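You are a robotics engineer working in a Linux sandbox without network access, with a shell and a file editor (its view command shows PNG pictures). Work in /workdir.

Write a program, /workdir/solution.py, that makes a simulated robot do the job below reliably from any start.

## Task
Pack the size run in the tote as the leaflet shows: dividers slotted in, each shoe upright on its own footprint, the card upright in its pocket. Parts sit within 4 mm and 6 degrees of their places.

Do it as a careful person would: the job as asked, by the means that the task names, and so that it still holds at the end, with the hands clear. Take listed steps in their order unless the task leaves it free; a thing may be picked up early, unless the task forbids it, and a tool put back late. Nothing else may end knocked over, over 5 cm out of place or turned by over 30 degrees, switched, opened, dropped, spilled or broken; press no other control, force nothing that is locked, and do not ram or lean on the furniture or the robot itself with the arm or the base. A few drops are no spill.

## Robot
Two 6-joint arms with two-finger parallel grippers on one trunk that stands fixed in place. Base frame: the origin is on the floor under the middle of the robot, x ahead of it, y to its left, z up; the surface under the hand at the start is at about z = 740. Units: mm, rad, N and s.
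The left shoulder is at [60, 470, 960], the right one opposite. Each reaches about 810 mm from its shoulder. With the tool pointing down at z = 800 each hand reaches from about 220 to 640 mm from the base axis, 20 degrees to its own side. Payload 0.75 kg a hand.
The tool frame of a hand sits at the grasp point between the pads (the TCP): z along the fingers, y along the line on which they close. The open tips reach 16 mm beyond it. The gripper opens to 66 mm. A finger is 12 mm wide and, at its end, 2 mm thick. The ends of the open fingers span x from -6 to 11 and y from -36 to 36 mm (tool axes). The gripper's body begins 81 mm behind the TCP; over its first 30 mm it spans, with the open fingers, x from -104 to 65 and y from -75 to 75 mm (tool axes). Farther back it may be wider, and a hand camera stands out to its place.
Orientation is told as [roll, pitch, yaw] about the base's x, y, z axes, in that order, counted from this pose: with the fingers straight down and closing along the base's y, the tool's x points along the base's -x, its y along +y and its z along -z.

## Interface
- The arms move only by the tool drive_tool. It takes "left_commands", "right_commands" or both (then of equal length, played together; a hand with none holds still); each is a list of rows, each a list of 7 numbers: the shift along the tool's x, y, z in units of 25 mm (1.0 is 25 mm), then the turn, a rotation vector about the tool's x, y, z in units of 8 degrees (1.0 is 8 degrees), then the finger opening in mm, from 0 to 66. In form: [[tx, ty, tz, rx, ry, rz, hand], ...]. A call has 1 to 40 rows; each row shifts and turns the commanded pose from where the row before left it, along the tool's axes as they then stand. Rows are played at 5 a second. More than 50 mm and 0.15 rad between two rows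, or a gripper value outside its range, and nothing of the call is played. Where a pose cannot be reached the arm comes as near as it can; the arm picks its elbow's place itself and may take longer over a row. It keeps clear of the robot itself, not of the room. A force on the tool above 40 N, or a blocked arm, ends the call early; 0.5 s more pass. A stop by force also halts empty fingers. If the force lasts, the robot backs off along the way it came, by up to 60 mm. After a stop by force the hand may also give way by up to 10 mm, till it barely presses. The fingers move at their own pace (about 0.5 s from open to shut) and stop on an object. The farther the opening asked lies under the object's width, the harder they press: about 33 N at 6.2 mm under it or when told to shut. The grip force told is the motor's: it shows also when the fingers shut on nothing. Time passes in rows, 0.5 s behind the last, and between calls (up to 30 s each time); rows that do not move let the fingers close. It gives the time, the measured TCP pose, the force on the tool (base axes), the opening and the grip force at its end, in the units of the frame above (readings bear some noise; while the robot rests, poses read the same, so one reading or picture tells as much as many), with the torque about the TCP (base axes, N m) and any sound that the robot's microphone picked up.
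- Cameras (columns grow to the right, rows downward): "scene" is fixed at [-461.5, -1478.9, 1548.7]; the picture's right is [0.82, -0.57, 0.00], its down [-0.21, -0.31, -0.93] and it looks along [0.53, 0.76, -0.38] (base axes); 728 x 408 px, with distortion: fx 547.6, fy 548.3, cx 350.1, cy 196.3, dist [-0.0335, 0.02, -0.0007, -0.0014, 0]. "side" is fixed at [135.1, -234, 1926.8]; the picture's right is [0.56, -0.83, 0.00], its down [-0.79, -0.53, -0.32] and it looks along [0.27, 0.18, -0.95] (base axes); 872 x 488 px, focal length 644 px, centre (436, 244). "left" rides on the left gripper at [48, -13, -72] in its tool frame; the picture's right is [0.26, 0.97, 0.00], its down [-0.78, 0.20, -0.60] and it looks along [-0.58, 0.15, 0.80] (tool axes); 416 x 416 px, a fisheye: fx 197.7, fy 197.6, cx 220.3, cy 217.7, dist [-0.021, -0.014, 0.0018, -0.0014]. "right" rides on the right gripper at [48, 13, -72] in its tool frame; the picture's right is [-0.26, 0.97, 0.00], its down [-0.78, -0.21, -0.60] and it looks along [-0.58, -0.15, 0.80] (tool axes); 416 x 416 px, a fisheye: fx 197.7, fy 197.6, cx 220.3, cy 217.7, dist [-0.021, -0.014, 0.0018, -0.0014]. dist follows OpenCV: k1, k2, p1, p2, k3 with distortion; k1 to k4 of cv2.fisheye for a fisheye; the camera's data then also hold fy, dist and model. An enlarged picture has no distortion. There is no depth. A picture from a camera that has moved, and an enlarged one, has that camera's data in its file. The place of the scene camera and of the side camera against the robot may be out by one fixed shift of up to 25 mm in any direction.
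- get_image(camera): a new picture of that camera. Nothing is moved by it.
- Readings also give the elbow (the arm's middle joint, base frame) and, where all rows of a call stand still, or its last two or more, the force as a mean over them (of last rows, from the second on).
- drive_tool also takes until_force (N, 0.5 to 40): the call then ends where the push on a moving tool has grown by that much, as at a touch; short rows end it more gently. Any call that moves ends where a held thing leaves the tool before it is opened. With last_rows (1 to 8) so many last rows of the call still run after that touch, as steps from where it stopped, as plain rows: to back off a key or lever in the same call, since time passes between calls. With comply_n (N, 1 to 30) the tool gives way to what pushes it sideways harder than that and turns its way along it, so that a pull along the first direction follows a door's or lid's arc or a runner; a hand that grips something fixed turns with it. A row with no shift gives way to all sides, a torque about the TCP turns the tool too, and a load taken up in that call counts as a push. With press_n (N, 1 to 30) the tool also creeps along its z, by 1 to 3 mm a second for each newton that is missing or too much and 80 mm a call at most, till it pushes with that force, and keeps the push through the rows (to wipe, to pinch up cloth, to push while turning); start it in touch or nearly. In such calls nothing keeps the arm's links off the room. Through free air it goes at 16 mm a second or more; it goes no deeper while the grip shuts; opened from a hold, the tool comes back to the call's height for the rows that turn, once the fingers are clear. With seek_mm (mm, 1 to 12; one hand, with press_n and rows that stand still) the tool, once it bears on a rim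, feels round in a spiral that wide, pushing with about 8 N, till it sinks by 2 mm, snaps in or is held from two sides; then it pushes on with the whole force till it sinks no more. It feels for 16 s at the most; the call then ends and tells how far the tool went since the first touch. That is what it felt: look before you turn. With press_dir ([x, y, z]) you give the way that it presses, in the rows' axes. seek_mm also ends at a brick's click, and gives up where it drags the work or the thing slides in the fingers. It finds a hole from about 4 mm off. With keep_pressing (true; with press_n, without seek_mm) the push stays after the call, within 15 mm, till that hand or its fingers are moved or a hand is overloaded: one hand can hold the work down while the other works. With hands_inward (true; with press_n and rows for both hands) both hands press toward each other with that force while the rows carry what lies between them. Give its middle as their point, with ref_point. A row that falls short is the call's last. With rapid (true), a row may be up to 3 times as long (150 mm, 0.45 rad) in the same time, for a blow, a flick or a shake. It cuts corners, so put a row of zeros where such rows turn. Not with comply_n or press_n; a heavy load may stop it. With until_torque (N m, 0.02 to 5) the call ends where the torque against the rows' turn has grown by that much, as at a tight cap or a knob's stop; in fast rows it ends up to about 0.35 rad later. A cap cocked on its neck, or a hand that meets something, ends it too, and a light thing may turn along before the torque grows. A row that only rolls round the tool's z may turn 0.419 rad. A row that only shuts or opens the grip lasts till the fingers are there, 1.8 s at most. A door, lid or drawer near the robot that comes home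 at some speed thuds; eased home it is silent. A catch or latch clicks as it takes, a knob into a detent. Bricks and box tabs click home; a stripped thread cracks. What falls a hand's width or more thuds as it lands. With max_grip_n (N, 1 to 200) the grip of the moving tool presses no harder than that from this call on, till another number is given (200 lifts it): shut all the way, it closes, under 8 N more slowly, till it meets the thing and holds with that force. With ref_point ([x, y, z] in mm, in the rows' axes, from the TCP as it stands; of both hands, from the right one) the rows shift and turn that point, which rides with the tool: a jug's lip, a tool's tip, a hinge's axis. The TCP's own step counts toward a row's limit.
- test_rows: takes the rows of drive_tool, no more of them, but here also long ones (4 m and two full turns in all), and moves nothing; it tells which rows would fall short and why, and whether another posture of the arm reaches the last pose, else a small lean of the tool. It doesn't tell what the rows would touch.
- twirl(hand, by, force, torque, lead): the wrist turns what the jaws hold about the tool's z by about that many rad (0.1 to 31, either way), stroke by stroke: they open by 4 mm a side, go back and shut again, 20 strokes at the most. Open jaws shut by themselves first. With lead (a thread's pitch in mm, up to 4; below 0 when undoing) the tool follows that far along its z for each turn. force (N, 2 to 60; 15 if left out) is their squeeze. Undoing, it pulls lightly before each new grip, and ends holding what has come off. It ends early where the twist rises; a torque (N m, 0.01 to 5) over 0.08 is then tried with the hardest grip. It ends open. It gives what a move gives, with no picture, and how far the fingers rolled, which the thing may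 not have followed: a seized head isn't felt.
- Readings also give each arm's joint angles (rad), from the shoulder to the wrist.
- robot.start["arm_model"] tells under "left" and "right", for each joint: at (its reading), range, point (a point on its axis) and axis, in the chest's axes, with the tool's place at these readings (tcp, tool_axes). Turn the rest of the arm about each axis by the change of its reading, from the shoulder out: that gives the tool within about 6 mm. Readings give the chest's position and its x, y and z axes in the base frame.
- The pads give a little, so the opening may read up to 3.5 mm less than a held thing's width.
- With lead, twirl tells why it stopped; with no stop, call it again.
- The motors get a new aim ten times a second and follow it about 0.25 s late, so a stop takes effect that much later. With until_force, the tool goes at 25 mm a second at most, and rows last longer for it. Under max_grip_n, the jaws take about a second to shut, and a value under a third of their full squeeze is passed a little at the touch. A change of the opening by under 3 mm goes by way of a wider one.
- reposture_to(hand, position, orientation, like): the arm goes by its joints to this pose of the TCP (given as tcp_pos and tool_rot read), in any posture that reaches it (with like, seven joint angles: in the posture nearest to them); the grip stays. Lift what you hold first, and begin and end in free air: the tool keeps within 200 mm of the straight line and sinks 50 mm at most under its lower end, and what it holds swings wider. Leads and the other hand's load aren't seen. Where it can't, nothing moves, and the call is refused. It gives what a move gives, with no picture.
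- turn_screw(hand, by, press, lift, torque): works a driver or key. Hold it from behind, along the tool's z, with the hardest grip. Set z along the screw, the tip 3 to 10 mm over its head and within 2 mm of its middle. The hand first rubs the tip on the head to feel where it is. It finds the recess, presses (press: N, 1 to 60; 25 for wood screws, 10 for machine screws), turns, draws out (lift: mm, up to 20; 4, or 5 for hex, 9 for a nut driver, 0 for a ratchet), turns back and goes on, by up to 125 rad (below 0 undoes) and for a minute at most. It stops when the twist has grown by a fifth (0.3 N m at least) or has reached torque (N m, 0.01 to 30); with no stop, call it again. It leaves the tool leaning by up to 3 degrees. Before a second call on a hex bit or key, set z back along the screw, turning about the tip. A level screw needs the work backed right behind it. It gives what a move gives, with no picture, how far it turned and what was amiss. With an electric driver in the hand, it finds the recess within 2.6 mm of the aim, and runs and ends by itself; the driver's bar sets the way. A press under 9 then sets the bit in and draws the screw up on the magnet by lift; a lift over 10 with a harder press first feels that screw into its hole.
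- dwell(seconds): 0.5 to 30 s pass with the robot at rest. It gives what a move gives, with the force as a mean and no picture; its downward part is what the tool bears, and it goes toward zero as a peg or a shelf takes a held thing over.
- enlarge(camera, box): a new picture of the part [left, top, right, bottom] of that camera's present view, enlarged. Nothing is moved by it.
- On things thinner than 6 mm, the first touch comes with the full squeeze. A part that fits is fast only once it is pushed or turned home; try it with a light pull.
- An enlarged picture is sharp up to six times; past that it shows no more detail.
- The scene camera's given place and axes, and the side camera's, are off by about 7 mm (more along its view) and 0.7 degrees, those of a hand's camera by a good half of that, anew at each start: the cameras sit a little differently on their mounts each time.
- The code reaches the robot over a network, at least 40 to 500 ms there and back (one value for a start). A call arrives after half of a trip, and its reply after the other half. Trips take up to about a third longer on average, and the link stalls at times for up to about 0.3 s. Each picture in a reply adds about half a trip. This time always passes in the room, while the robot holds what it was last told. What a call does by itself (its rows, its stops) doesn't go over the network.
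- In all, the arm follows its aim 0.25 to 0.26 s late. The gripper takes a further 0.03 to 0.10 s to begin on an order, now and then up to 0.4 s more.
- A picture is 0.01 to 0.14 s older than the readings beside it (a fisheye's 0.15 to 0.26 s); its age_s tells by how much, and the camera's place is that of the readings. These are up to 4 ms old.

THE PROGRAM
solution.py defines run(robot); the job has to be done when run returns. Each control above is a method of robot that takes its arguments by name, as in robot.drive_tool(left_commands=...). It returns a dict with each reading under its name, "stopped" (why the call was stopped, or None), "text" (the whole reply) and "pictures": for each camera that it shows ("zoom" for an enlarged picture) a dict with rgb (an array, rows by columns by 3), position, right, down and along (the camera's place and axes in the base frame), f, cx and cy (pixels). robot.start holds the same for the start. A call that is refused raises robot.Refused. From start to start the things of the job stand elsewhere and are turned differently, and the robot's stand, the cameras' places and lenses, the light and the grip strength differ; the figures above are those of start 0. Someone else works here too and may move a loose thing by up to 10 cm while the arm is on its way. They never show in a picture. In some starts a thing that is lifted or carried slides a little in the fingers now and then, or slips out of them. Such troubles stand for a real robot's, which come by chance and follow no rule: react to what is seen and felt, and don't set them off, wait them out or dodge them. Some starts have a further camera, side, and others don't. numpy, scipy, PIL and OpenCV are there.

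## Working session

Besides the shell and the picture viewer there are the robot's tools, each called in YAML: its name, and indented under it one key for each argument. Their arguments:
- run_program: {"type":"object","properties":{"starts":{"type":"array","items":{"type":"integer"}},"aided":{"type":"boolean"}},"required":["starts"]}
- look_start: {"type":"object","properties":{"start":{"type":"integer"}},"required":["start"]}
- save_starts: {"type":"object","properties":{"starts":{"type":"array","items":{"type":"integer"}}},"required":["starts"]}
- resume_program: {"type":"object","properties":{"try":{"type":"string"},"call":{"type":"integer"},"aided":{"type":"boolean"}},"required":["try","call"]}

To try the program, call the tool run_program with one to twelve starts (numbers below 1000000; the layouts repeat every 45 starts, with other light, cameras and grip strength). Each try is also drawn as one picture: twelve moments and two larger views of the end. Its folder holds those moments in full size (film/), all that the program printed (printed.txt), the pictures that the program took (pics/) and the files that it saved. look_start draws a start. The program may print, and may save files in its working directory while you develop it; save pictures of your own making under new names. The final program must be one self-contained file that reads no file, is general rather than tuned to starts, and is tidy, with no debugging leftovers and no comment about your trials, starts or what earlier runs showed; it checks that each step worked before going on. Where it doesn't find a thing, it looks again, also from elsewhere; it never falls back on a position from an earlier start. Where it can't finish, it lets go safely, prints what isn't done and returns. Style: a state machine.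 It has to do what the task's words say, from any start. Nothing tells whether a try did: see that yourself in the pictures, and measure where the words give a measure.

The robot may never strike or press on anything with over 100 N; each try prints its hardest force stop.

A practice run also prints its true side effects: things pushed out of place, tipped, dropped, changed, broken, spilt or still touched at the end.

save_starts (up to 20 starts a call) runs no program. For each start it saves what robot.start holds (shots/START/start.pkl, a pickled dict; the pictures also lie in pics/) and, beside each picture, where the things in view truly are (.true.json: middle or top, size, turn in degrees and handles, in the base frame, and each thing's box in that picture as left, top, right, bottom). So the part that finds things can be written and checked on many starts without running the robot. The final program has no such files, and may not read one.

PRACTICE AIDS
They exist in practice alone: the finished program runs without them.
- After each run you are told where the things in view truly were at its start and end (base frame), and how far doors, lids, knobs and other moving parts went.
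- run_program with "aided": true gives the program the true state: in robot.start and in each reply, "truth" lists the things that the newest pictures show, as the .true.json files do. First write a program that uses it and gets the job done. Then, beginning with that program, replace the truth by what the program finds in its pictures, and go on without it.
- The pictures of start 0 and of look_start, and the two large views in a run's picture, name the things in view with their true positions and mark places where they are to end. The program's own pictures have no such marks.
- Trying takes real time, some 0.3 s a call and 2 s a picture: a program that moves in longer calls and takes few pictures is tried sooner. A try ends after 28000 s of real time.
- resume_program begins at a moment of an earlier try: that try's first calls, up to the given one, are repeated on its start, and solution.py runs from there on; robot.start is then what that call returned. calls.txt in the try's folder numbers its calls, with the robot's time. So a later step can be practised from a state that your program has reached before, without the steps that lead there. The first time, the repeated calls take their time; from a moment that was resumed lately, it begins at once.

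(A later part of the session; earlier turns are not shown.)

```bash
cd /workdir && ls dev dev/src && wc -l dev/src/*.py && cat dev/build.sh && cat dev/src/00* dev/src/10_geom.py
```

```text
dev:
armfit.py
ba0.py
ba1.py
base0.py
build.sh
dbg.py
ed.py
foot.py
grip.py
log.py
mont.py
rect.py
resume.txt
sag.py
shoedata.py
shoefit.py
shoewrite.py
show.py
src
t1.py
t10.py
t11.py
t12.py
t13.py
t14.py
t15.py
t16.py
t17.py
t18.py
t19.py
t2.py
t20.py
t21.py
t3.py
t4.py
t5.py
t6.py
t7.py
t8.py
t9.py
tr.py
truecam.py
v1
x1.py
x2.py
x3.py

dev/src:
10_geom.py
20_mesh.py
30_parts.py
35_shoe.py
40_vision.py
50_arm.py
60_bench.py
70_plan.py
80_job.py
   90 dev/src/10_geom.py
   87 dev/src/20_mesh.py
   84 dev/src/30_parts.py
   65 dev/src/35_shoe.py
  332 dev/src/40_vision.py
  272 dev/src/50_arm.py
  227 dev/src/60_bench.py
  171 dev/src/70_plan.py
  244 dev/src/80_job.py
 1572 total
#!/bin/bash
# build.sh [extra.py] : development build with logging;  build.sh final : without LOG lines
cd /workdir
if [ "$1" = final ]; then cat dev/src/*.py | grep -v '^ *\(LOG\|SAVE\)(' | sed -e :a -e '/^\n*$/{$d;N;ba' -e '}' > solution.py
else cat dev/src/*.py $1 dev/log.py > solution.py; fi
python3 -m py_compile solution.py && wc -l solution.py
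"""Packs the size run: three long dividers, the cross divider, eight shoes, the card.

Everything is measured with the two hand cameras by fitting models of the parts to the
pictures. The tote serves as the calibration target for both arms. Lengths are in mm,
angles in rad, and poses are 4 x 4 matrices in the base frame.
"""
import contextlib
import functools
import itertools

import cv2
import numpy as np
from scipy.interpolate import CubicSpline
from scipy.optimize import least_squares
from scipy.spatial import cKDTree
from scipy.spatial.transform import Rotation

DEG = np.pi / 180


class Trouble(Exception):
    """A step did not work."""


# ---------------------------------------------------------------- poses

def frame(rotation=np.eye(3), position=(0, 0, 0)):
    pose = np.eye(4)
    pose[:3, :3], pose[:3, 3] = rotation, position
    return pose


def shift(x=0.0, y=0.0, z=0.0):
    return frame(position=(x, y, z))


def turn_x(angle):
    c, s = np.cos(angle), np.sin(angle)
    return np.array([[1, 0, 0, 0], [0, c, -s, 0], [0, s, c, 0], [0, 0, 0, 1]])


def turn_y(angle):
    c, s = np.cos(angle), np.sin(angle)
    return np.array([[c, 0, s, 0], [0, 1, 0, 0], [-s, 0, c, 0], [0, 0, 0, 1]])


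def turn_z(angle):
    c, s = np.cos(angle), np.sin(angle)
    return np.array([[c, -s, 0, 0], [s, c, 0, 0], [0, 0, 1, 0], [0, 0, 0, 1]])


def inverse(pose):
    return frame(pose[:3, :3].T, -pose[:3, :3].T @ pose[:3, 3])


def from_vector(vector):
    """The pose given by a shift and a rotation vector."""
    return frame(cv2.Rodrigues(np.array(vector[3:6], float))[0], vector[:3])


def to_vector(pose):
    return np.r_[pose[:3, 3], Rotation.from_matrix(pose[:3, :3]).as_rotvec()]


def apply(pose, points):
    return np.asarray(points, float) @ pose[:3, :3].T + pose[:3, 3]


def unit(vectors):
    return vectors / (np.linalg.norm(vectors, axis=-1, keepdims=True) + 1e-12)


def heading(pose):
    return np.arctan2(pose[1, 0], pose[0, 0])


def lean(pose):
    return np.arccos(np.clip(pose[2, 2], -1, 1))


def level(pose):
    """The pose set flat on the table."""
    return shift(*pose[:2, 3]) @ turn_z(heading(pose))


def spread(mm, degrees):
    """Standard deviations of a pose; either argument is one number or three."""
    return np.r_[np.ones(3) * mm, np.ones(3) * degrees * DEG]

cat: 'dev/src/00*': No such file or directory
```

```bash
cd /workdir && cat dev/src/20_mesh.py dev/src/30_parts.py
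```

```text
# ---------------------------------------------------------------- meshes

# Materials, the most distinctive first. ANY is the unknown background; VAGUE has no clear borders.
PINK, YELLOW, GREEN, RED, BROWN, BLUE, CARD, BLACK, WHITE, CREAM, BEIGE, ANY, VAGUE = range(13)


class Mesh:
    """Triangles, wound anticlockwise as seen from outside, with a material each."""

    def __init__(self, points, faces, materials):
        self.points, self.faces = np.array(points, float), np.array(faces)
        self.materials = np.broadcast_to(materials, len(self.faces))
        shared = {}
        for index, face in enumerate(self.faces.tolist()):
            for a, b in zip(face, face[1:] + face[:1]):
                shared.setdefault((min(a, b), max(a, b)), []).append(index)
        self.edges = np.array(list(shared))
        self.sides = np.array([(pair[0], pair[-1]) for pair in shared.values()])

    def __add__(self, other):
        return Mesh(np.vstack([self.points, other.points]),
                    np.vstack([self.faces, other.faces + len(self.points)]),
                    np.r_[self.materials, other.materials])

    def moved(self, matrix):
        faces = self.faces if np.linalg.det(matrix) > 0 else self.faces[:, ::-1]
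        return Mesh(apply(matrix, self.points), faces, self.materials)

    @functools.lru_cache(maxsize=None)
    def cloud(self, spacing):
        """Points along all edges, at most this far apart."""
        return np.vstack([self.points] + [np.linspace(a, b, int(np.linalg.norm(b - a) / spacing) + 2)[1:-1]
                                          for a, b in self.points[self.edges]])


def joined(meshes):
    return sum(meshes[1:], meshes[0])


def loft(rings, material):
    """A closed skin over rings that run anticlockwise as seen from beyond the last one.

    material is one for all, or a function of the ring and the place on it.
    """
    rings = np.array(rings, float)
    count, n = rings.shape[:2]
    paint = material if callable(material) else lambda ring, place: material
    faces, materials = [], []
    for i, j in itertools.product(range(count - 1), range(n)):
        a, b = i * n + j, i * n + (j + 1) % n
        faces += [(a, b, b + n), (a, b + n, a + n)]
        materials += [paint(i, j)] * 2
    for j in range(n):
        k, top = (j + 1) % n, (count - 1) * n
        faces += [(count * n, k, j), (count * n + 1, top + j, top + k)]
        materials += [paint(0, j), paint(count - 1, j)]
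    return Mesh(np.vstack([*rings, rings[0].mean(0), rings[-1].mean(0)]), faces, materials)


def stack(layers, material):
    """A solid through rectangles (x0, x1, y0, y1, z), lowest first."""
    return loft([[(x0, y0, z), (x1, y0, z), (x1, y1, z), (x0, y1, z)]
                 for x0, x1, y0, y1, z in layers], material)


def box(x0, x1, y0, y1, z0, z1, material):
    return stack([(x0, x1, y0, y1, z0), (x0, x1, y0, y1, z1)], material)


MIRROR = np.diag([1.0, -1.0, 1.0, 1.0])


class Body:
    """A mesh at a pose."""

    def __init__(self, mesh, pose=None):
        self.mesh, self.pose = mesh, pose

    @property
    def points(self):
        return apply(self.pose, self.mesh.points)


def cloud(bodies, spacing):
    return np.vstack([apply(body.pose, body.mesh.cloud(spacing)) for body in bodies])


# ---------------------------------------------------------------- the parts

TABLE = 740.0
FLOOR, RIM = 4.0, 72.0                      # heights in the tote
HALF_LENGTH, HALF_WIDTH, WALL = 175.5, 164.5, 4.0
CELL_LENGTH, CELL_WIDTH = 173.0, 81.0
PRINT_SCALE = 0.976                         # the footprints are printed a little closer than the cells
BOARD_HEIGHT, RACK_PITCH, STAND_FLOOR = 60.0, 36.0, 6.0
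POCKET_FLOOR, POCKET_TOP = 30.0, 62.5
LEFT_FOOTPRINT = [
    (-65.2, 0.0), (-60.8, -15.9), (-46.0, -22.6), (-29.9, -22.4), (-14.0, -21.6), (1.9, -23.7),
    (17.5, -26.9), (33.6, -28.2), (49.5, -25.4), (61.9, -16.0), (66.1, -0.8), (61.4, 14.3),
    (49.1, 24.5), (33.3, 28.6), (17.1, 28.3), (1.3, 25.9), (-14.6, 23.8), (-30.5, 23.5),
    (-46.5, 22.9), (-60.9, 15.8)]


def cell(index, scale=1.0):
    """The middle of a cell's floor in the tote; 0 to 3 is the near row from the left."""
    return shift(scale * CELL_LENGTH * (index // 4 - 0.5), scale * CELL_WIDTH * (1.5 - index % 4), FLOOR)


def tote_mesh():
    def ring(inset, z):
        radius = max(5 - inset, 1)
        return [(np.sign(np.cos(middle)) * (HALF_LENGTH - inset - radius) + radius * np.cos(middle + turn),
                 np.sign(np.sin(middle)) * (HALF_WIDTH - inset - radius) + radius * np.sin(middle + turn), z)
                for middle in np.array([45, 135, 225, 315]) * DEG for turn in np.array([-45, 0, 45]) * DEG]

    profile = [(1.5, 0), (0, 2), (0, RIM - 1.4), (1.4, RIM), (WALL - 1.4, RIM), (WALL, RIM - 1.4), (WALL, FLOOR)]
    parts = [loft([ring(*level) for level in profile], BLUE)]
    x, y = HALF_LENGTH - WALL, HALF_WIDTH - WALL
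    for about, side in itertools.product((np.eye(4), turn_z(np.pi)), (-5.1, 2.1)):
        parts.append(box(side, side + 3, y - 5, y, FLOOR, 64, BLUE).moved(about))
        parts += [box(x - 5, x, place + side, place + side + 3, FLOOR, 64, BLUE).moved(about)
                  for place in (-CELL_WIDTH, 0, CELL_WIDTH)]
    wall = -HALF_LENGTH
    parts.append(box(wall - 7, wall, -42.5, 42.5, POCKET_FLOOR - 4, POCKET_FLOOR, WHITE))
    parts.append(box(wall - 7, wall - 4, -42.5, 42.5, POCKET_FLOOR, POCKET_FLOOR + 8, WHITE))
    rail = (box(wall - 4, wall, 39, 42.5, POCKET_FLOOR, POCKET_TOP, WHITE)
            + box(wall - 7, wall - 4, 30.5, 42.5, POCKET_FLOOR, POCKET_TOP, WHITE))
    parts += [rail, rail.moved(MIRROR)]
    edge = CubicSpline(np.arange(21), LEFT_FOOTPRINT + LEFT_FOOTPRINT[:1], bc_type="periodic")(np.arange(60) / 3)
    for index in range(8):
        mark = loft([np.c_[edge, np.full(len(edge), z)] for z in (-0.1, 0.02)], index // 2)
        parts.append(mark.moved(shift(y=-0.4) @ cell(index, PRINT_SCALE) @ (MIRROR if index % 2 else np.eye(4))))
    return joined(parts)


def long_divider_mesh():
    half = stack([(2, 170.5, -1.5, 1.5, 29), (2, 170.5, -1.5, 1.5, 53), (6, 170.5, -1.5, 1.5, 60)], BROWN)
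    return joined([box(-170.5, 170.5, -1.5, 1.5, 0, 29.01, BROWN), half, half.moved(turn_z(np.pi))])


def cross_divider_mesh():
    parts = [box(-159.5, 159.5, -1.5, 1.5, 30.99, 60, WHITE)]
    for x0, x1, funnel in ((2, CELL_WIDTH - 2, 4), (CELL_WIDTH + 2, 159.5, 1)):
        tooth = stack([(x0 + 4, x1 - funnel, -1.5, 1.5, 0), (x0, x1, -1.5, 1.5, 7), (x0, x1, -1.5, 1.5, 31)], WHITE)
        parts += [tooth, tooth.moved(turn_z(np.pi))]
    return joined(parts)


def rack_mesh():
    parts = [box(-100, 100, -76, 76, 0, STAND_FLOOR, BROWN)]
    for x, index in itertools.product((-60, 60), range(-2, 3)):
        y0, y1 = np.clip(index * RACK_PITCH + np.array([-15.5, 15.5]), -76, 76)
        parts.append(box(x - 10, x + 10, y0, y1, STAND_FLOOR, 24, BROWN))
    return joined(parts)


TOTE, LONG_DIVIDER, CROSS_DIVIDER, RACK = tote_mesh(), long_divider_mesh(), cross_divider_mesh(), rack_mesh()
SIZE_CARD = box(-37.5, 37.5, -0.75, 0.75, 0, BOARD_HEIGHT, CARD)
CARD_STAND = joined([box(-30, 30, -20, 20, 0, STAND_FLOOR, BROWN), box(-30, 30, 2, 20, 0, 22, BROWN),
                     box(-30, 30, -20, -2, 0, 22, BROWN)])

# The hand in the tool's axes; a finger's y is counted from half the opening.
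FINGER = stack([(-20, 20, 7.5, 28, -76), (-25, 27, 7.2, 28, -56), (-26, 28, 6.2, 27.5, -46),
                (-20.7, 18.5, 4.7, 23.5, -32), (-2, 8.5, 0, 1.5, 16)], BLACK)
OTHER_FINGER = FINGER.moved(MIRROR)
PALM = joined([box(-19, 20, -78, 78, -96, -72, BLACK), box(-40, 20, -30, 30, -225, -96, BLACK),
               box(20, 69, -28, 28, -125, -67, BLACK), box(-116, -36, -28, 28, -138, -93, BLACK)])
FOREARM_MESH = box(-28, 28, -32, 32, -25, 320, BLACK)
UPPER_ARM_MESH = box(-25, 70, -45, 45, 0, 325, BLACK)
```

```bash
cd /workdir && cat dev/src/35_shoe.py dev/src/40_vision.py
```

```text
# The largest left shoe, toe along x, about the middle of its bounding box. Each ring runs from heel
# to toe as (x, half width, z); the rings go from the tread up to the collar and down to the insole.
SHOE_RINGS = np.array([
    [(-69.0, 0.0, 3.5), (-63.9, 18.3, 3.1), (-45.7, 26.2, 2.8), (-21.5, 25.3, 2.3),
     (10.0, 28.5, 2.5), (41.0, 32.9, 2.7), (70.4, 23.9, 5.6), (80.0, 0.0, 7.2)],
    [(-70.4, 0.0, 9.7), (-65.4, 19.0, 7.8), (-46.6, 27.0, 8.6), (-22.1, 26.2, 8.2),
     (10.3, 29.4, 6.8), (41.2, 33.5, 6.0), (71.7, 24.1, 8.9), (82.1, 0.0, 10.9)],
    [(-68.1, 0.0, 21.6), (-63.0, 17.4, 20.0), (-45.6, 24.7, 18.8), (-22.1, 24.0, 17.4),
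     (10.2, 27.1, 14.9), (41.1, 30.7, 12.9), (69.9, 22.0, 15.8), (80.2, 0.0, 19.5)],
    [(-68.0, 0.0, 37.2), (-62.3, 17.5, 35.0), (-45.1, 24.4, 30.1), (-21.9, 24.0, 21.4),
     (10.2, 27.7, 27.6), (40.0, 29.9, 27.3), (66.6, 19.6, 27.9), (74.8, 0.0, 27.9)],
    [(-68.0, 0.0, 48.7), (-62.6, 16.2, 48.3), (-45.6, 24.2, 42.0), (-21.7, 24.5, 38.3),
     (7.2, 26.4, 45.1), (33.2, 26.9, 40.5), (52.3, 15.1, 38.6), (57.3, 0.0, 39.3)],
    [(-67.6, 0.0, 56.1), (-61.8, 16.1, 55.0), (-45.5, 24.5, 47.7), (-22.7, 24.1, 47.4),
     (0.6, 24.1, 55.8), (16.5, 18.4, 54.0), (27.3, 9.7, 51.2), (30.7, 0.0, 52.4)],
    [(-66.7, 0.0, 61.8), (-60.5, 16.2, 60.6), (-44.6, 23.3, 51.8), (-23.2, 23.8, 54.1),
     (-9.7, 20.1, 63.5), (0.3, 13.5, 65.9), (4.1, 7.4, 67.6), (5.4, 0.0, 67.8)],
    [(-66.3, 0.0, 65.3), (-59.9, 16.2, 63.5), (-44.3, 23.1, 55.9), (-22.4, 23.7, 58.2),
     (-8.4, 19.0, 66.6), (-1.5, 12.2, 70.3), (0.1, 7.0, 71.5), (1.7, 0.0, 71.9)],
    [(-63.9, 0.0, 67.7), (-57.8, 14.6, 65.7), (-42.0, 21.0, 57.8), (-23.5, 20.4, 61.1),
     (-9.7, 17.3, 69.3), (-5.5, 11.8, 73.8), (-3.9, 7.0, 75.7), (-3.2, 0.0, 76.3)],
    [(-59.2, 0.0, 64.8), (-54.2, 12.6, 63.4), (-41.9, 16.6, 55.6), (-22.7, 17.0, 58.8),
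     (-13.1, 14.1, 67.1), (-8.3, 11.4, 72.0), (-6.7, 5.6, 72.7), (-6.3, 0.0, 72.6)],
    [(-62.0, 0.0, 16.0), (-56.5, 13.0, 16.0), (-44.1, 18.4, 16.0), (-19.9, 18.4, 15.0),
     (-0.1, 22.2, 14.0), (9.9, 19.9, 13.9), (14.9, 10.0, 14.0), (16.0, 0.0, 14.0)]])
# How far the rings' middle line lies to the left: at the sole, and at the collar.
SHOE_SWEEP = np.array([(-0.6, -0.1, 0.0, 0.7, 0.9, -0.1, -1.3, -2.5),
                       (0.0, -0.1, -0.2, -0.2, -0.3, -0.3, 0.3, -0.6)])
STRAP = np.array([
    [(1.4, -29.2, 35.4), (14.1, -28.4, 34.5)], [(0.3, -29.4, 51.9), (14.6, -28.7, 48.9)],
    [(2.2, -24.0, 63.8), (16.4, -22.8, 59.0)], [(3.5, -11.4, 71.2), (17.5, -10.8, 66.1)],
    [(3.8, 0.6, 73.0), (18.2, 0.5, 67.8)], [(4.0, 12.6, 70.9), (17.9, 11.8, 65.3)],
    [(2.2, 24.5, 62.5), (16.2, 23.0, 57.9)], [(1.1, 30.4, 50.8), (14.7, 29.4, 48.4)],
    [(1.8, 31.1, 35.3), (14.0, 30.7, 34.6)]])
HEEL_LOOP = np.array([
    (-68.2, 42.5), (-67.5, 53.2), (-79.5, 63.2), (-80.5, 69.6), (-76.1, 74.9), (-69.7, 73.9), (-66.0, 65.7)])
SHOE_SCALES = (0.832, 0.888, 0.944, 1.0)


def shoe_mesh(colour):
    trim = colour if colour in (PINK, GREEN) else BLACK
    collar = CREAM if colour == YELLOW else WHITE

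    def paint(ring, place):
        place = min(place, 27 - place)
        if ring < 2:
            return WHITE
        if 6 <= ring <= 8 and place < 8:
            return collar
        if ring == 10 or (ring == 2 and place < 6):
            return trim
        return VAGUE if ring == 9 else colour

    middle = np.linspace(*SHOE_SWEEP, 5)[[0, 0, 0, 0, 1, 3, 4, 4, 4, 4, 4], :, None] * (0, 1, 0)
    around = np.hstack([middle + SHOE_RINGS * (1, -1, 1), (middle + SHOE_RINGS)[:, -2::-1]])
    body = loft(CubicSpline(np.arange(15), around, axis=1, bc_type="periodic")(np.arange(28) / 2), paint)
    lining = (STRAP - (0, 0, 35)) * (1, 0.92, 0.93) + (0, 0, 35)
    return (body + loft(np.hstack([STRAP, lining[:, ::-1]]), colour)
            + loft([np.insert(HEEL_LOOP, 1, y, axis=1) for y in (-4.3, 4.3)], colour))


SHOES = [shoe_mesh(colour).moved(np.diag([scale, scale * side, scale, 1]))
         for colour, scale in enumerate(SHOE_SCALES) for side in (1, -1)]


# ---------------------------------------------------------------- pictures

# Per material: its tint, and how much each part of the tint varies.
TINTS, TINT_SPREADS = np.hsplit(np.float32([
    [0.52, 0.22, 1.00, 0.16, 0.10, 0.12],
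    [0.19, -1.15, 1.00, 0.10, 0.28, 0.12],
    [-0.65, -0.30, 0.96, 0.22, 0.12, 0.12],
    [1.10, -0.08, 1.00, 0.22, 0.12, 0.12],
    [0.35, -0.44, 0.90, 0.08, 0.11, 0.12],
    [-0.08, 0.14, 0.92, 0.05, 0.06, 0.09],
    [0.14, 0.07, 1.05, 0.05, 0.05, 0.07],
    [0.00, 0.00, 0.68, 0.12, 0.12, 0.08],
    [0.03, -0.03, 1.04, 0.045, 0.055, 0.09],
    [0.05, -0.19, 1.07, 0.03, 0.04, 0.06],
    [0.12, -0.17, 0.98, 0.06, 0.07, 0.10]]), 2)
ON_TABLE = spread((10, 10, 1.5), (0.7, 0.7, 6))     # how far a standing thing may be from where it is expected


def tint(rgb):
    """log(R/G), log(B/G) and, with a small weight, the log of the brightness."""
    logs = np.log(np.maximum(rgb, 0) + 6)
    return np.stack([logs[..., 0] - logs[..., 1], logs[..., 2] - logs[..., 1], 0.2 * logs.max(-1)], -1)


def grey_balance(rgb):
    """Channel gains that make the palest parts of a picture neutral."""
    pixels = cv2.GaussianBlur(rgb.astype(np.float32), (0, 0), 1.5).reshape(-1, 3)
    pixels = pixels[pixels.max(1) < 250]
    pale = np.median(pixels[pixels.min(1) >= np.percentile(pixels.min(1), 92)], 0) + 1
    return pale[1] / pale * np.float32([1.02, 1, 0.98])


class View:
    """A picture, its lens and the pose of its camera."""

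    def __init__(self, picture, pose, gains):
        self.pose, self.gains = pose, gains
        self.f = picture["f"]
        self.focal = np.array([self.f, picture.get("fy", self.f)])
        self.centre = np.array([picture["cx"], picture["cy"]]) - 0.5
        self.fisheye = picture["dist"] if picture.get("model") == "fisheye" else None
        self.rgb = picture["rgb"].astype(np.float32) * np.float32(gains)
        self.size = np.array(self.rgb.shape[1::-1])
        self.covers = []

    def shares(self):
        """Per pixel, how likely each material is, in a frame of zeros."""
        tints = tint(cv2.GaussianBlur(self.rgb, (0, 0), 0.7))
        distance = (((tints[:, :, None] - TINTS) / TINT_SPREADS) ** 2).sum(-1)
        odds = (1 + distance / 12) ** -7.5 / TINT_SPREADS.prod(1) ** 0.5
        return np.pad(odds / odds.sum(-1, keepdims=True), ((1, 1), (1, 1), (0, 0)))

    def pixels(self, rays):
        """Where rays, given in the camera's axes, meet the picture."""
        if self.fisheye is None:
            scale = 1 / np.maximum(rays[..., 2], 1e-6)
        else:
            across = np.hypot(rays[..., 0], rays[..., 1]) + 1e-9
            angle = np.minimum(np.arctan2(across, rays[..., 2]), 1.3)
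            scale = angle * np.polyval(np.r_[self.fisheye[::-1], 1].astype(angle.dtype), angle ** 2) / across
        return rays[..., :2] * scale[..., None] * self.focal + self.centre

    def shows(self, rays):
        pixels = self.pixels(rays)
        inside = ((pixels > 1) & (pixels < self.size - 2)).all(-1)
        return inside & (unit(rays)[..., 2] > np.cos(61 * DEG))

    def share(self, rays, materials):
        """How surely the picture has these materials along these rays."""
        pixels = np.clip(np.rint(self.pixels(rays)) + 1, 0, self.size + 1).astype(int)
        return self.shares[pixels[..., 1], pixels[..., 0], materials]

    def colours(self, rays):
        pixels = np.clip(self.pixels(rays), -1, 9999).astype(np.float32)
        return cv2.remap(self.rgb, pixels[..., 0], pixels[..., 1], cv2.INTER_CUBIC)

    def local(self, body):
        return apply(inverse(self.pose) @ body.pose, body.mesh.points)

    def cast(self, rays, bodies):
        """Per unit ray: the distance, the material and the index of the first body met."""
        depth = np.full(len(rays), np.inf)
        material, owner = np.full(len(rays), ANY), np.full(len(rays), -1)
        for index, body in enumerate(bodies):
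            points = self.local(body)
            middle = unit(unit(points).mean(0))
            width = (unit(points) @ middle).min()
            near = np.flatnonzero(rays @ middle >= (width if width > 0 else -1))
            a, b, c = points[body.mesh.faces.T]
            normals = np.cross(b - a, c - a)
            height = (normals * a).sum(1)
            front = np.flatnonzero(height < -1e-9)
            if not len(near) or not len(front):
                continue
            inside = np.ones((len(near), len(front)), bool)
            for p, q in ((a, b), (b, c), (c, a)):
                inside &= rays[near] @ np.cross(p[front], q[front]).T <= 0
            ray, face = np.nonzero(inside)
            ray, face = near[ray], front[face]
            far = height[face] / (rays[ray] * normals[face]).sum(1)
            order = np.argsort(-far)
            order = order[far[order] < depth[ray[order]]]
            ray = ray[order]
            depth[ray], material[ray], owner[ray] = far[order], body.mesh.materials[face[order]], index
        return depth, material, owner

    def outline(self, body, others):
        """Points on the visible borders between the body's materials and what lies beside them.

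        Returns the points and the directions across the border, in the camera's axes, and the
        materials behind and ahead of it; the one behind is the more distinctive.
        """
        mesh, points = body.mesh, self.local(body)
        a, b, c = points[mesh.faces.T]
        front = (np.cross(b - a, c - a) * a).sum(1) < 0
        one, two = mesh.sides.T
        painted = front[one] & (mesh.materials[one] != mesh.materials[two])
        start, end = points[mesh.edges[(front[one] != front[two]) | painted].T]
        counts = np.ceil(np.linalg.norm(unit(start) - unit(end), axis=1) * self.f / 4).astype(int)
        edge = np.repeat(np.arange(len(counts)), counts)
        part = ((np.arange(len(edge)) - (np.cumsum(counts) - counts)[edge] + 0.5) / counts[edge])[:, None]
        start, end = start[edge], end[edge]
        first = (1 - part) / np.linalg.norm(start, axis=1, keepdims=True)
        second = part / np.linalg.norm(end, axis=1, keepdims=True)
        points, across = (first * start + second * end) / (first + second), unit(np.cross(start, end))
        keep = self.shows(points)
        points, across = points[keep], across[keep]

        probes = unit(points)[:, None] + across[:, None] * np.array([-2.5, -0.3, 0.3, 2.5])[:, None] / self.f
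        bodies = [body] + [other for other in others if other is not body]
        depth, material, owner = (x.reshape(-1, 4) for x in self.cast(unit(probes.reshape(-1, 3)), bodies))
        distance = np.linalg.norm(points, axis=1)
        keep = (material[:, 0] == material[:, 1]) & (material[:, 2] == material[:, 3])
        keep &= (material[:, 1] != material[:, 2]) & (owner[:, 1:3] == 0).any(1)
        keep &= depth[:, 1:3].max(1) > distance - 1
        keep &= ((owner[:, 1:3] == 0) | (depth[:, 1:3] > distance[:, None] - 1)).all(1)
        keep &= self.shows(probes).all(1) & (material.min(1) < BEIGE) & (material.max(1) < VAGUE)
        covered = self.cast(unit(probes[:, ::3].reshape(-1, 3)), self.covers)[0].reshape(-1, 2).min(1)
        keep &= covered > distance
        flip = np.where(material[:, 1] < material[:, 2], 1, -1)[:, None]
        return points[keep], (across * flip)[keep], material[keep, 1:3].min(1), material[keep, 1:3].max(1)

    def find_borders(self, points, across, behind, ahead, reach):
        """How far along across, in pixels, one material gives way to the other, and whether it does."""
        steps = np.arange(-reach - 2.75, reach + 3, 0.5)
        tints = tint(self.colours(unit(points)[:, None] + across[:, None] * steps[:, None] / self.f))
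        total = np.pad(np.cumsum(tints, 1), ((0, 0), (1, 0), (0, 0)))
        before, after = (total[:, 6:-6] - total[:, :-12]) / 6, (total[:, 12:] - total[:, 6:-6]) / 6
        base = TINTS[np.minimum(ahead, BEIGE)][:, None]
        contrast = np.linalg.norm(TINTS[behind][:, None] - base, axis=-1)
        direction = unit(TINTS[behind][:, None] - base)
        along = ((before - base) * direction).sum(-1)
        astray = np.linalg.norm(before - base - along[..., None] * direction, axis=-1)
        drop = ((before - after) * direction).sum(-1) / contrast * np.clip(along / contrast / 0.4, 0, 1)
        drop /= 1 + (astray / (0.13 + 0.2 * np.abs(along))) ** 4
        places = steps[5:-6] + 0.25
        best = (np.tanh(drop) * (1 - 0.3 * (places / reach) ** 2)).argmax(1)
        offset, found = places[best], drop[np.arange(len(best)), best] > 0.22

        steps = np.arange(-4, 4.1, 0.5)
        rays = unit(points)[:, None] + across[:, None] * (offset[:, None] + steps)[..., None] / self.f
        colours = self.colours(rays)
        before, after = colours[:, 2:5].mean(1), colours[:, 12:15].mean(1)
        by_hue = (behind == BROWN)[:, None]             # a board's lit edge is brighter than both its sides
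        change = unit(np.where(by_hue, unit(after) - unit(before), after - before))
        slope = np.maximum(((colours[:, 2:] - colours[:, :-2]) * change[:, None]).sum(-1), 1e-3)
        centre = np.zeros(len(best))
        for width in (1.6, 1.2, 1.2):
            weight = slope ** 2 * np.exp(-0.5 * ((steps[1:-1] - centre[:, None]) / width) ** 2)
            centre = weight @ steps[1:-1] / weight.sum(1)
        return offset + centre, found & self.shows(rays).all(1)

    def floor_balance(self, tote):
        """The channel gains that give the tote's floor its proper tint beside the footprints."""
        points, across, behind, ahead = self.outline(tote, [])
        found = self.find_borders(points, across, behind, ahead, 3)[1] & (behind <= RED)
        seen = np.median(tint(self.colours((unit(points) + across * 4 / self.f)[None]))[0, found], 0)
        red, blue, _ = np.exp(1.06 * (TINTS[BLUE] - seen))
        return self.gains * np.array([red, 1, blue])


class Fit:
    """Moves a rigid group of bodies till their borders lie on those in the views.

    The pose is that of the first body. sigma tells how well it is known beforehand, along the
    axes of pivot; reaches are the search widths in pixels of a hand camera, pass by pass.
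    """

    def __init__(self, views, group, others, sigma, reaches=(8, 4, 2, 1.5), pivot=None):
        self.pivot = group[0].pose if pivot is None else pivot
        self.vector, self.prior = np.zeros(6), np.diag(1 / sigma ** 2)
        others = [other for other in others if not any(other is body for body in group)]
        for reach in reaches:
            copies = [Body(body.mesh, self.motion @ body.pose) for body in group]
            self.expected = 0
            marks = [self.measure(view, body, copies + others, reach) for view in views for body in copies]
            self.solve(*(np.concatenate(column) for column in zip(*marks)))
        self.pose = self.motion @ group[0].pose
        self.quality = self.matched / max(self.expected, 1)
        self.sigma = np.sqrt(np.diag(np.linalg.inv(self.information + self.prior)))

    @property
    def motion(self):
        return self.pivot @ from_vector(self.vector) @ inverse(self.pivot)

    def measure(self, view, body, scene, reach):
        """Border points in the pivot's frame, each with the plane on which it was seen."""
        points, across, behind, ahead = view.outline(body, scene)
        self.expected += len(points)
        reach = np.ceil(reach * max(1.0, view.f / 200))
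        if len(points):
            offset, found = view.find_borders(points, across, behind, ahead, reach)
            points, across = points[found], (across - unit(points) * offset[:, None] / view.f)[found]
        normals = across @ view.pose[:3, :3].T * view.f / np.linalg.norm(points, axis=1, keepdims=True)
        points = apply(inverse(self.motion @ self.pivot) @ view.pose, points)
        return (points, normals, normals @ view.pose[:3, 3], np.full(len(points), reach),
                np.full(len(points), max(1.0, view.f / 200) ** 0.5))

    def solve(self, points, normals, heights, reach, noise):
        crowding = 1 + len(points) / 60
        for softness in (1.0, 0.5, 0.35, 0.25, 0.25, 0.25):
            pose = self.pivot @ from_vector(self.vector)
            miss = (apply(pose, points) * normals).sum(1) - heights
            slope = np.c_[normals @ self.pivot[:3, :3], np.cross(points, normals @ pose[:3, :3])]
            weight = 1 / (1 + (miss / (softness * reach)) ** 2) ** 2 / (0.3 * noise) ** 2 / crowding
            self.information = slope.T @ (slope * weight[:, None])
            pull = slope.T @ (miss * weight) + self.prior @ self.vector
            self.vector = self.vector - np.linalg.solve(self.information + self.prior, pull)
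        self.matched = int((np.abs(miss) < 1.2 * noise).sum())
        self.closeness = np.exp(-0.5 * (miss / (0.5 * noise)) ** 2).sum() / max(self.expected, 1)


def refine(views, group, others, sigma, pivot=None):
    """The best Fit, searching more and more widely till the group fits well."""
    fits = []
    for reaches in ((2.5, 1.5, 1.2), (5, 3, 1.5, 1.2), (10, 7, 4, 2, 1.2)):
        fits.append(Fit(views, group, others, sigma, reaches, pivot))
        if fits[-1].quality > 0.85:
            break
    return max(fits, key=lambda fit: fit.closeness)


def likeness(view, group, others, offsets):
    """How well the colours in the view suit the group when it is shifted by each of the offsets."""
    corners = np.vstack([view.local(body) for body in group])
    middle = unit(unit(corners).mean(0))
    axes = np.linalg.svd(unit(corners) - np.outer(unit(corners) @ middle, middle), full_matrices=False)[2][:2]
    angles = np.arctan2(corners @ axes.T, (corners @ middle)[:, None])
    margin = 0.12 * np.ptp(angles, axis=0).max()
    spans = np.tan(np.clip(np.linspace(angles.min(0) - margin, angles.max(0) + margin, 22), -1.3, 1.3))
    rays = unit(middle + np.array(list(itertools.product(*spans.T))) @ axes)
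    depth, material, owner = view.cast(rays, group + others)
    own = (owner >= 0) & (owner < len(group)) & (material < ANY)
    if not own.any():
        return np.zeros(len(offsets))
    main = material[own].min()
    keep = own | ((material != main) & (material != VAGUE))
    points = (rays * np.where(own, depth, np.median(depth[own]))[:, None])[keep]
    points = (points + (offsets @ view.pose[:3, :3])[:, None]).astype(np.float32)
    shares = view.share(points, np.where(own, material, main)[keep])
    return shares @ np.where(own, 1, -1)[keep] / own.sum()


def moved(group, pose):
    """Copies of the bodies, moved together so that the first has this pose."""
    return [Body(body.mesh, pose @ inverse(group[0].pose) @ body.pose) for body in group]


def move(group, pose):
    for body, copy in zip(group, moved(group, pose)):
        body.pose = copy.pose


def search(views, group, others, poses, width, count, steps, apart=0.0):
    """Slides the group about each of the poses, by up to width; returns the likeliest poses, this angle apart."""
    line = np.linspace(-width, width, steps)
    offsets = np.array(list(itertools.product(line, line, [0])))
    results = []
    for pose in poses:
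        scores = sum(likeness(view, moved(group, pose), others, offsets) for view in views)
        results.append((scores.max(), shift(*offsets[scores.argmax()]) @ pose))
    best = []
    for _, pose in sorted(results, key=lambda result: -result[0]):
        if len(best) < count and all(np.linalg.norm(to_vector(inverse(pose) @ other)[3:]) > apart for other in best):
            best.append(pose)
    return best


def unexplained(views, material, known, blur):
    """Spots over the table where the material shows though no known body accounts for it, best first."""
    grid = np.stack(np.meshgrid(np.arange(-320, 330, 8.0), np.arange(-760, 730, 8.0), 30.0), -1)[:, :, 0]
    total, count = np.zeros(grid.shape[:2]), np.zeros(grid.shape[:2])
    for view in views:
        rays = unit(apply(inverse(view.pose), grid))
        open_to_view = view.shows(rays)
        open_to_view[open_to_view] = view.cast(rays[open_to_view], view.covers)[2] < 0
        shown = open_to_view & (view.share(rays, material) > 0.5)
        shown[shown] = view.cast(rays[shown], known)[1] != material
        weight = open_to_view * (rays @ view.pose[2, :3]) ** 4
        total, count = total + shown * weight, count + weight
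    score = cv2.GaussianBlur(total / (count + 0.1), (0, 0), blur / 8)
    peaks = (score == cv2.dilate(score, np.ones((9, 9)))) & (score > 0.12)
    return grid[peaks][np.argsort(-score[peaks])] * (1, 1, 0)


def best_views(views, spot, count):
    """The views that show most of the space over this spot, and most steeply."""
    def worth(view):
        rays = unit(apply(inverse(view.pose), spot + list(itertools.product((-60, 0, 60), (-60, 0, 60), [30]))))
        return (view.shows(rays) & (view.cast(rays, view.covers)[2] < 0)) @ (rays @ view.pose[2, :3]) ** 2
    return sorted(filter(worth, views), key=worth, reverse=True)[:count]


def find(views, group, known, material, attitudes):
    """Searches the table for the group, with its first body in one of these attitudes. Returns a Fit or None."""
    size = np.ptp(np.vstack([body.points for body in group]), axis=0).max()
    for spot in unexplained(views, material, known, size / 9)[:4]:
        near = best_views(views, spot, 2)
        poses = [shift(*spot) @ turn_z(yaw * DEG) @ attitude for yaw in range(0, 360, 15) for attitude in attitudes]
        fits = []
        for pose in search(near, group, known, poses, 49, 4, 15, 40 * DEG):
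            turned = [shift(*pose[:3, 3]) @ turn_z(yaw * DEG) @ frame(pose[:3, :3]) for yaw in (-10, -5, 0, 5, 10)]
            start = moved(group, search(near, group, known, turned, 12, 1, 7)[0])
            fits += [Fit([view], start, known, ON_TABLE, (6, 4, 2.5, 1.5), shift(*pose[:3, 3])) for view in near]
        fit = max(fits, key=lambda fit: fit.closeness * fit.matched / (fit.matched + 25))
        LOG('find', material, spot, [(round(f.quality, 2), round(float(f.closeness), 2)) for f in fits], fit.matched, fit.pose[:3, 3], round(heading(fit.pose) / DEG, 1), views=near, bodies=moved(group, fit.pose), others=known)
        if fit.quality > 0.45 and fit.matched > 15:
            return fit
    return None
```

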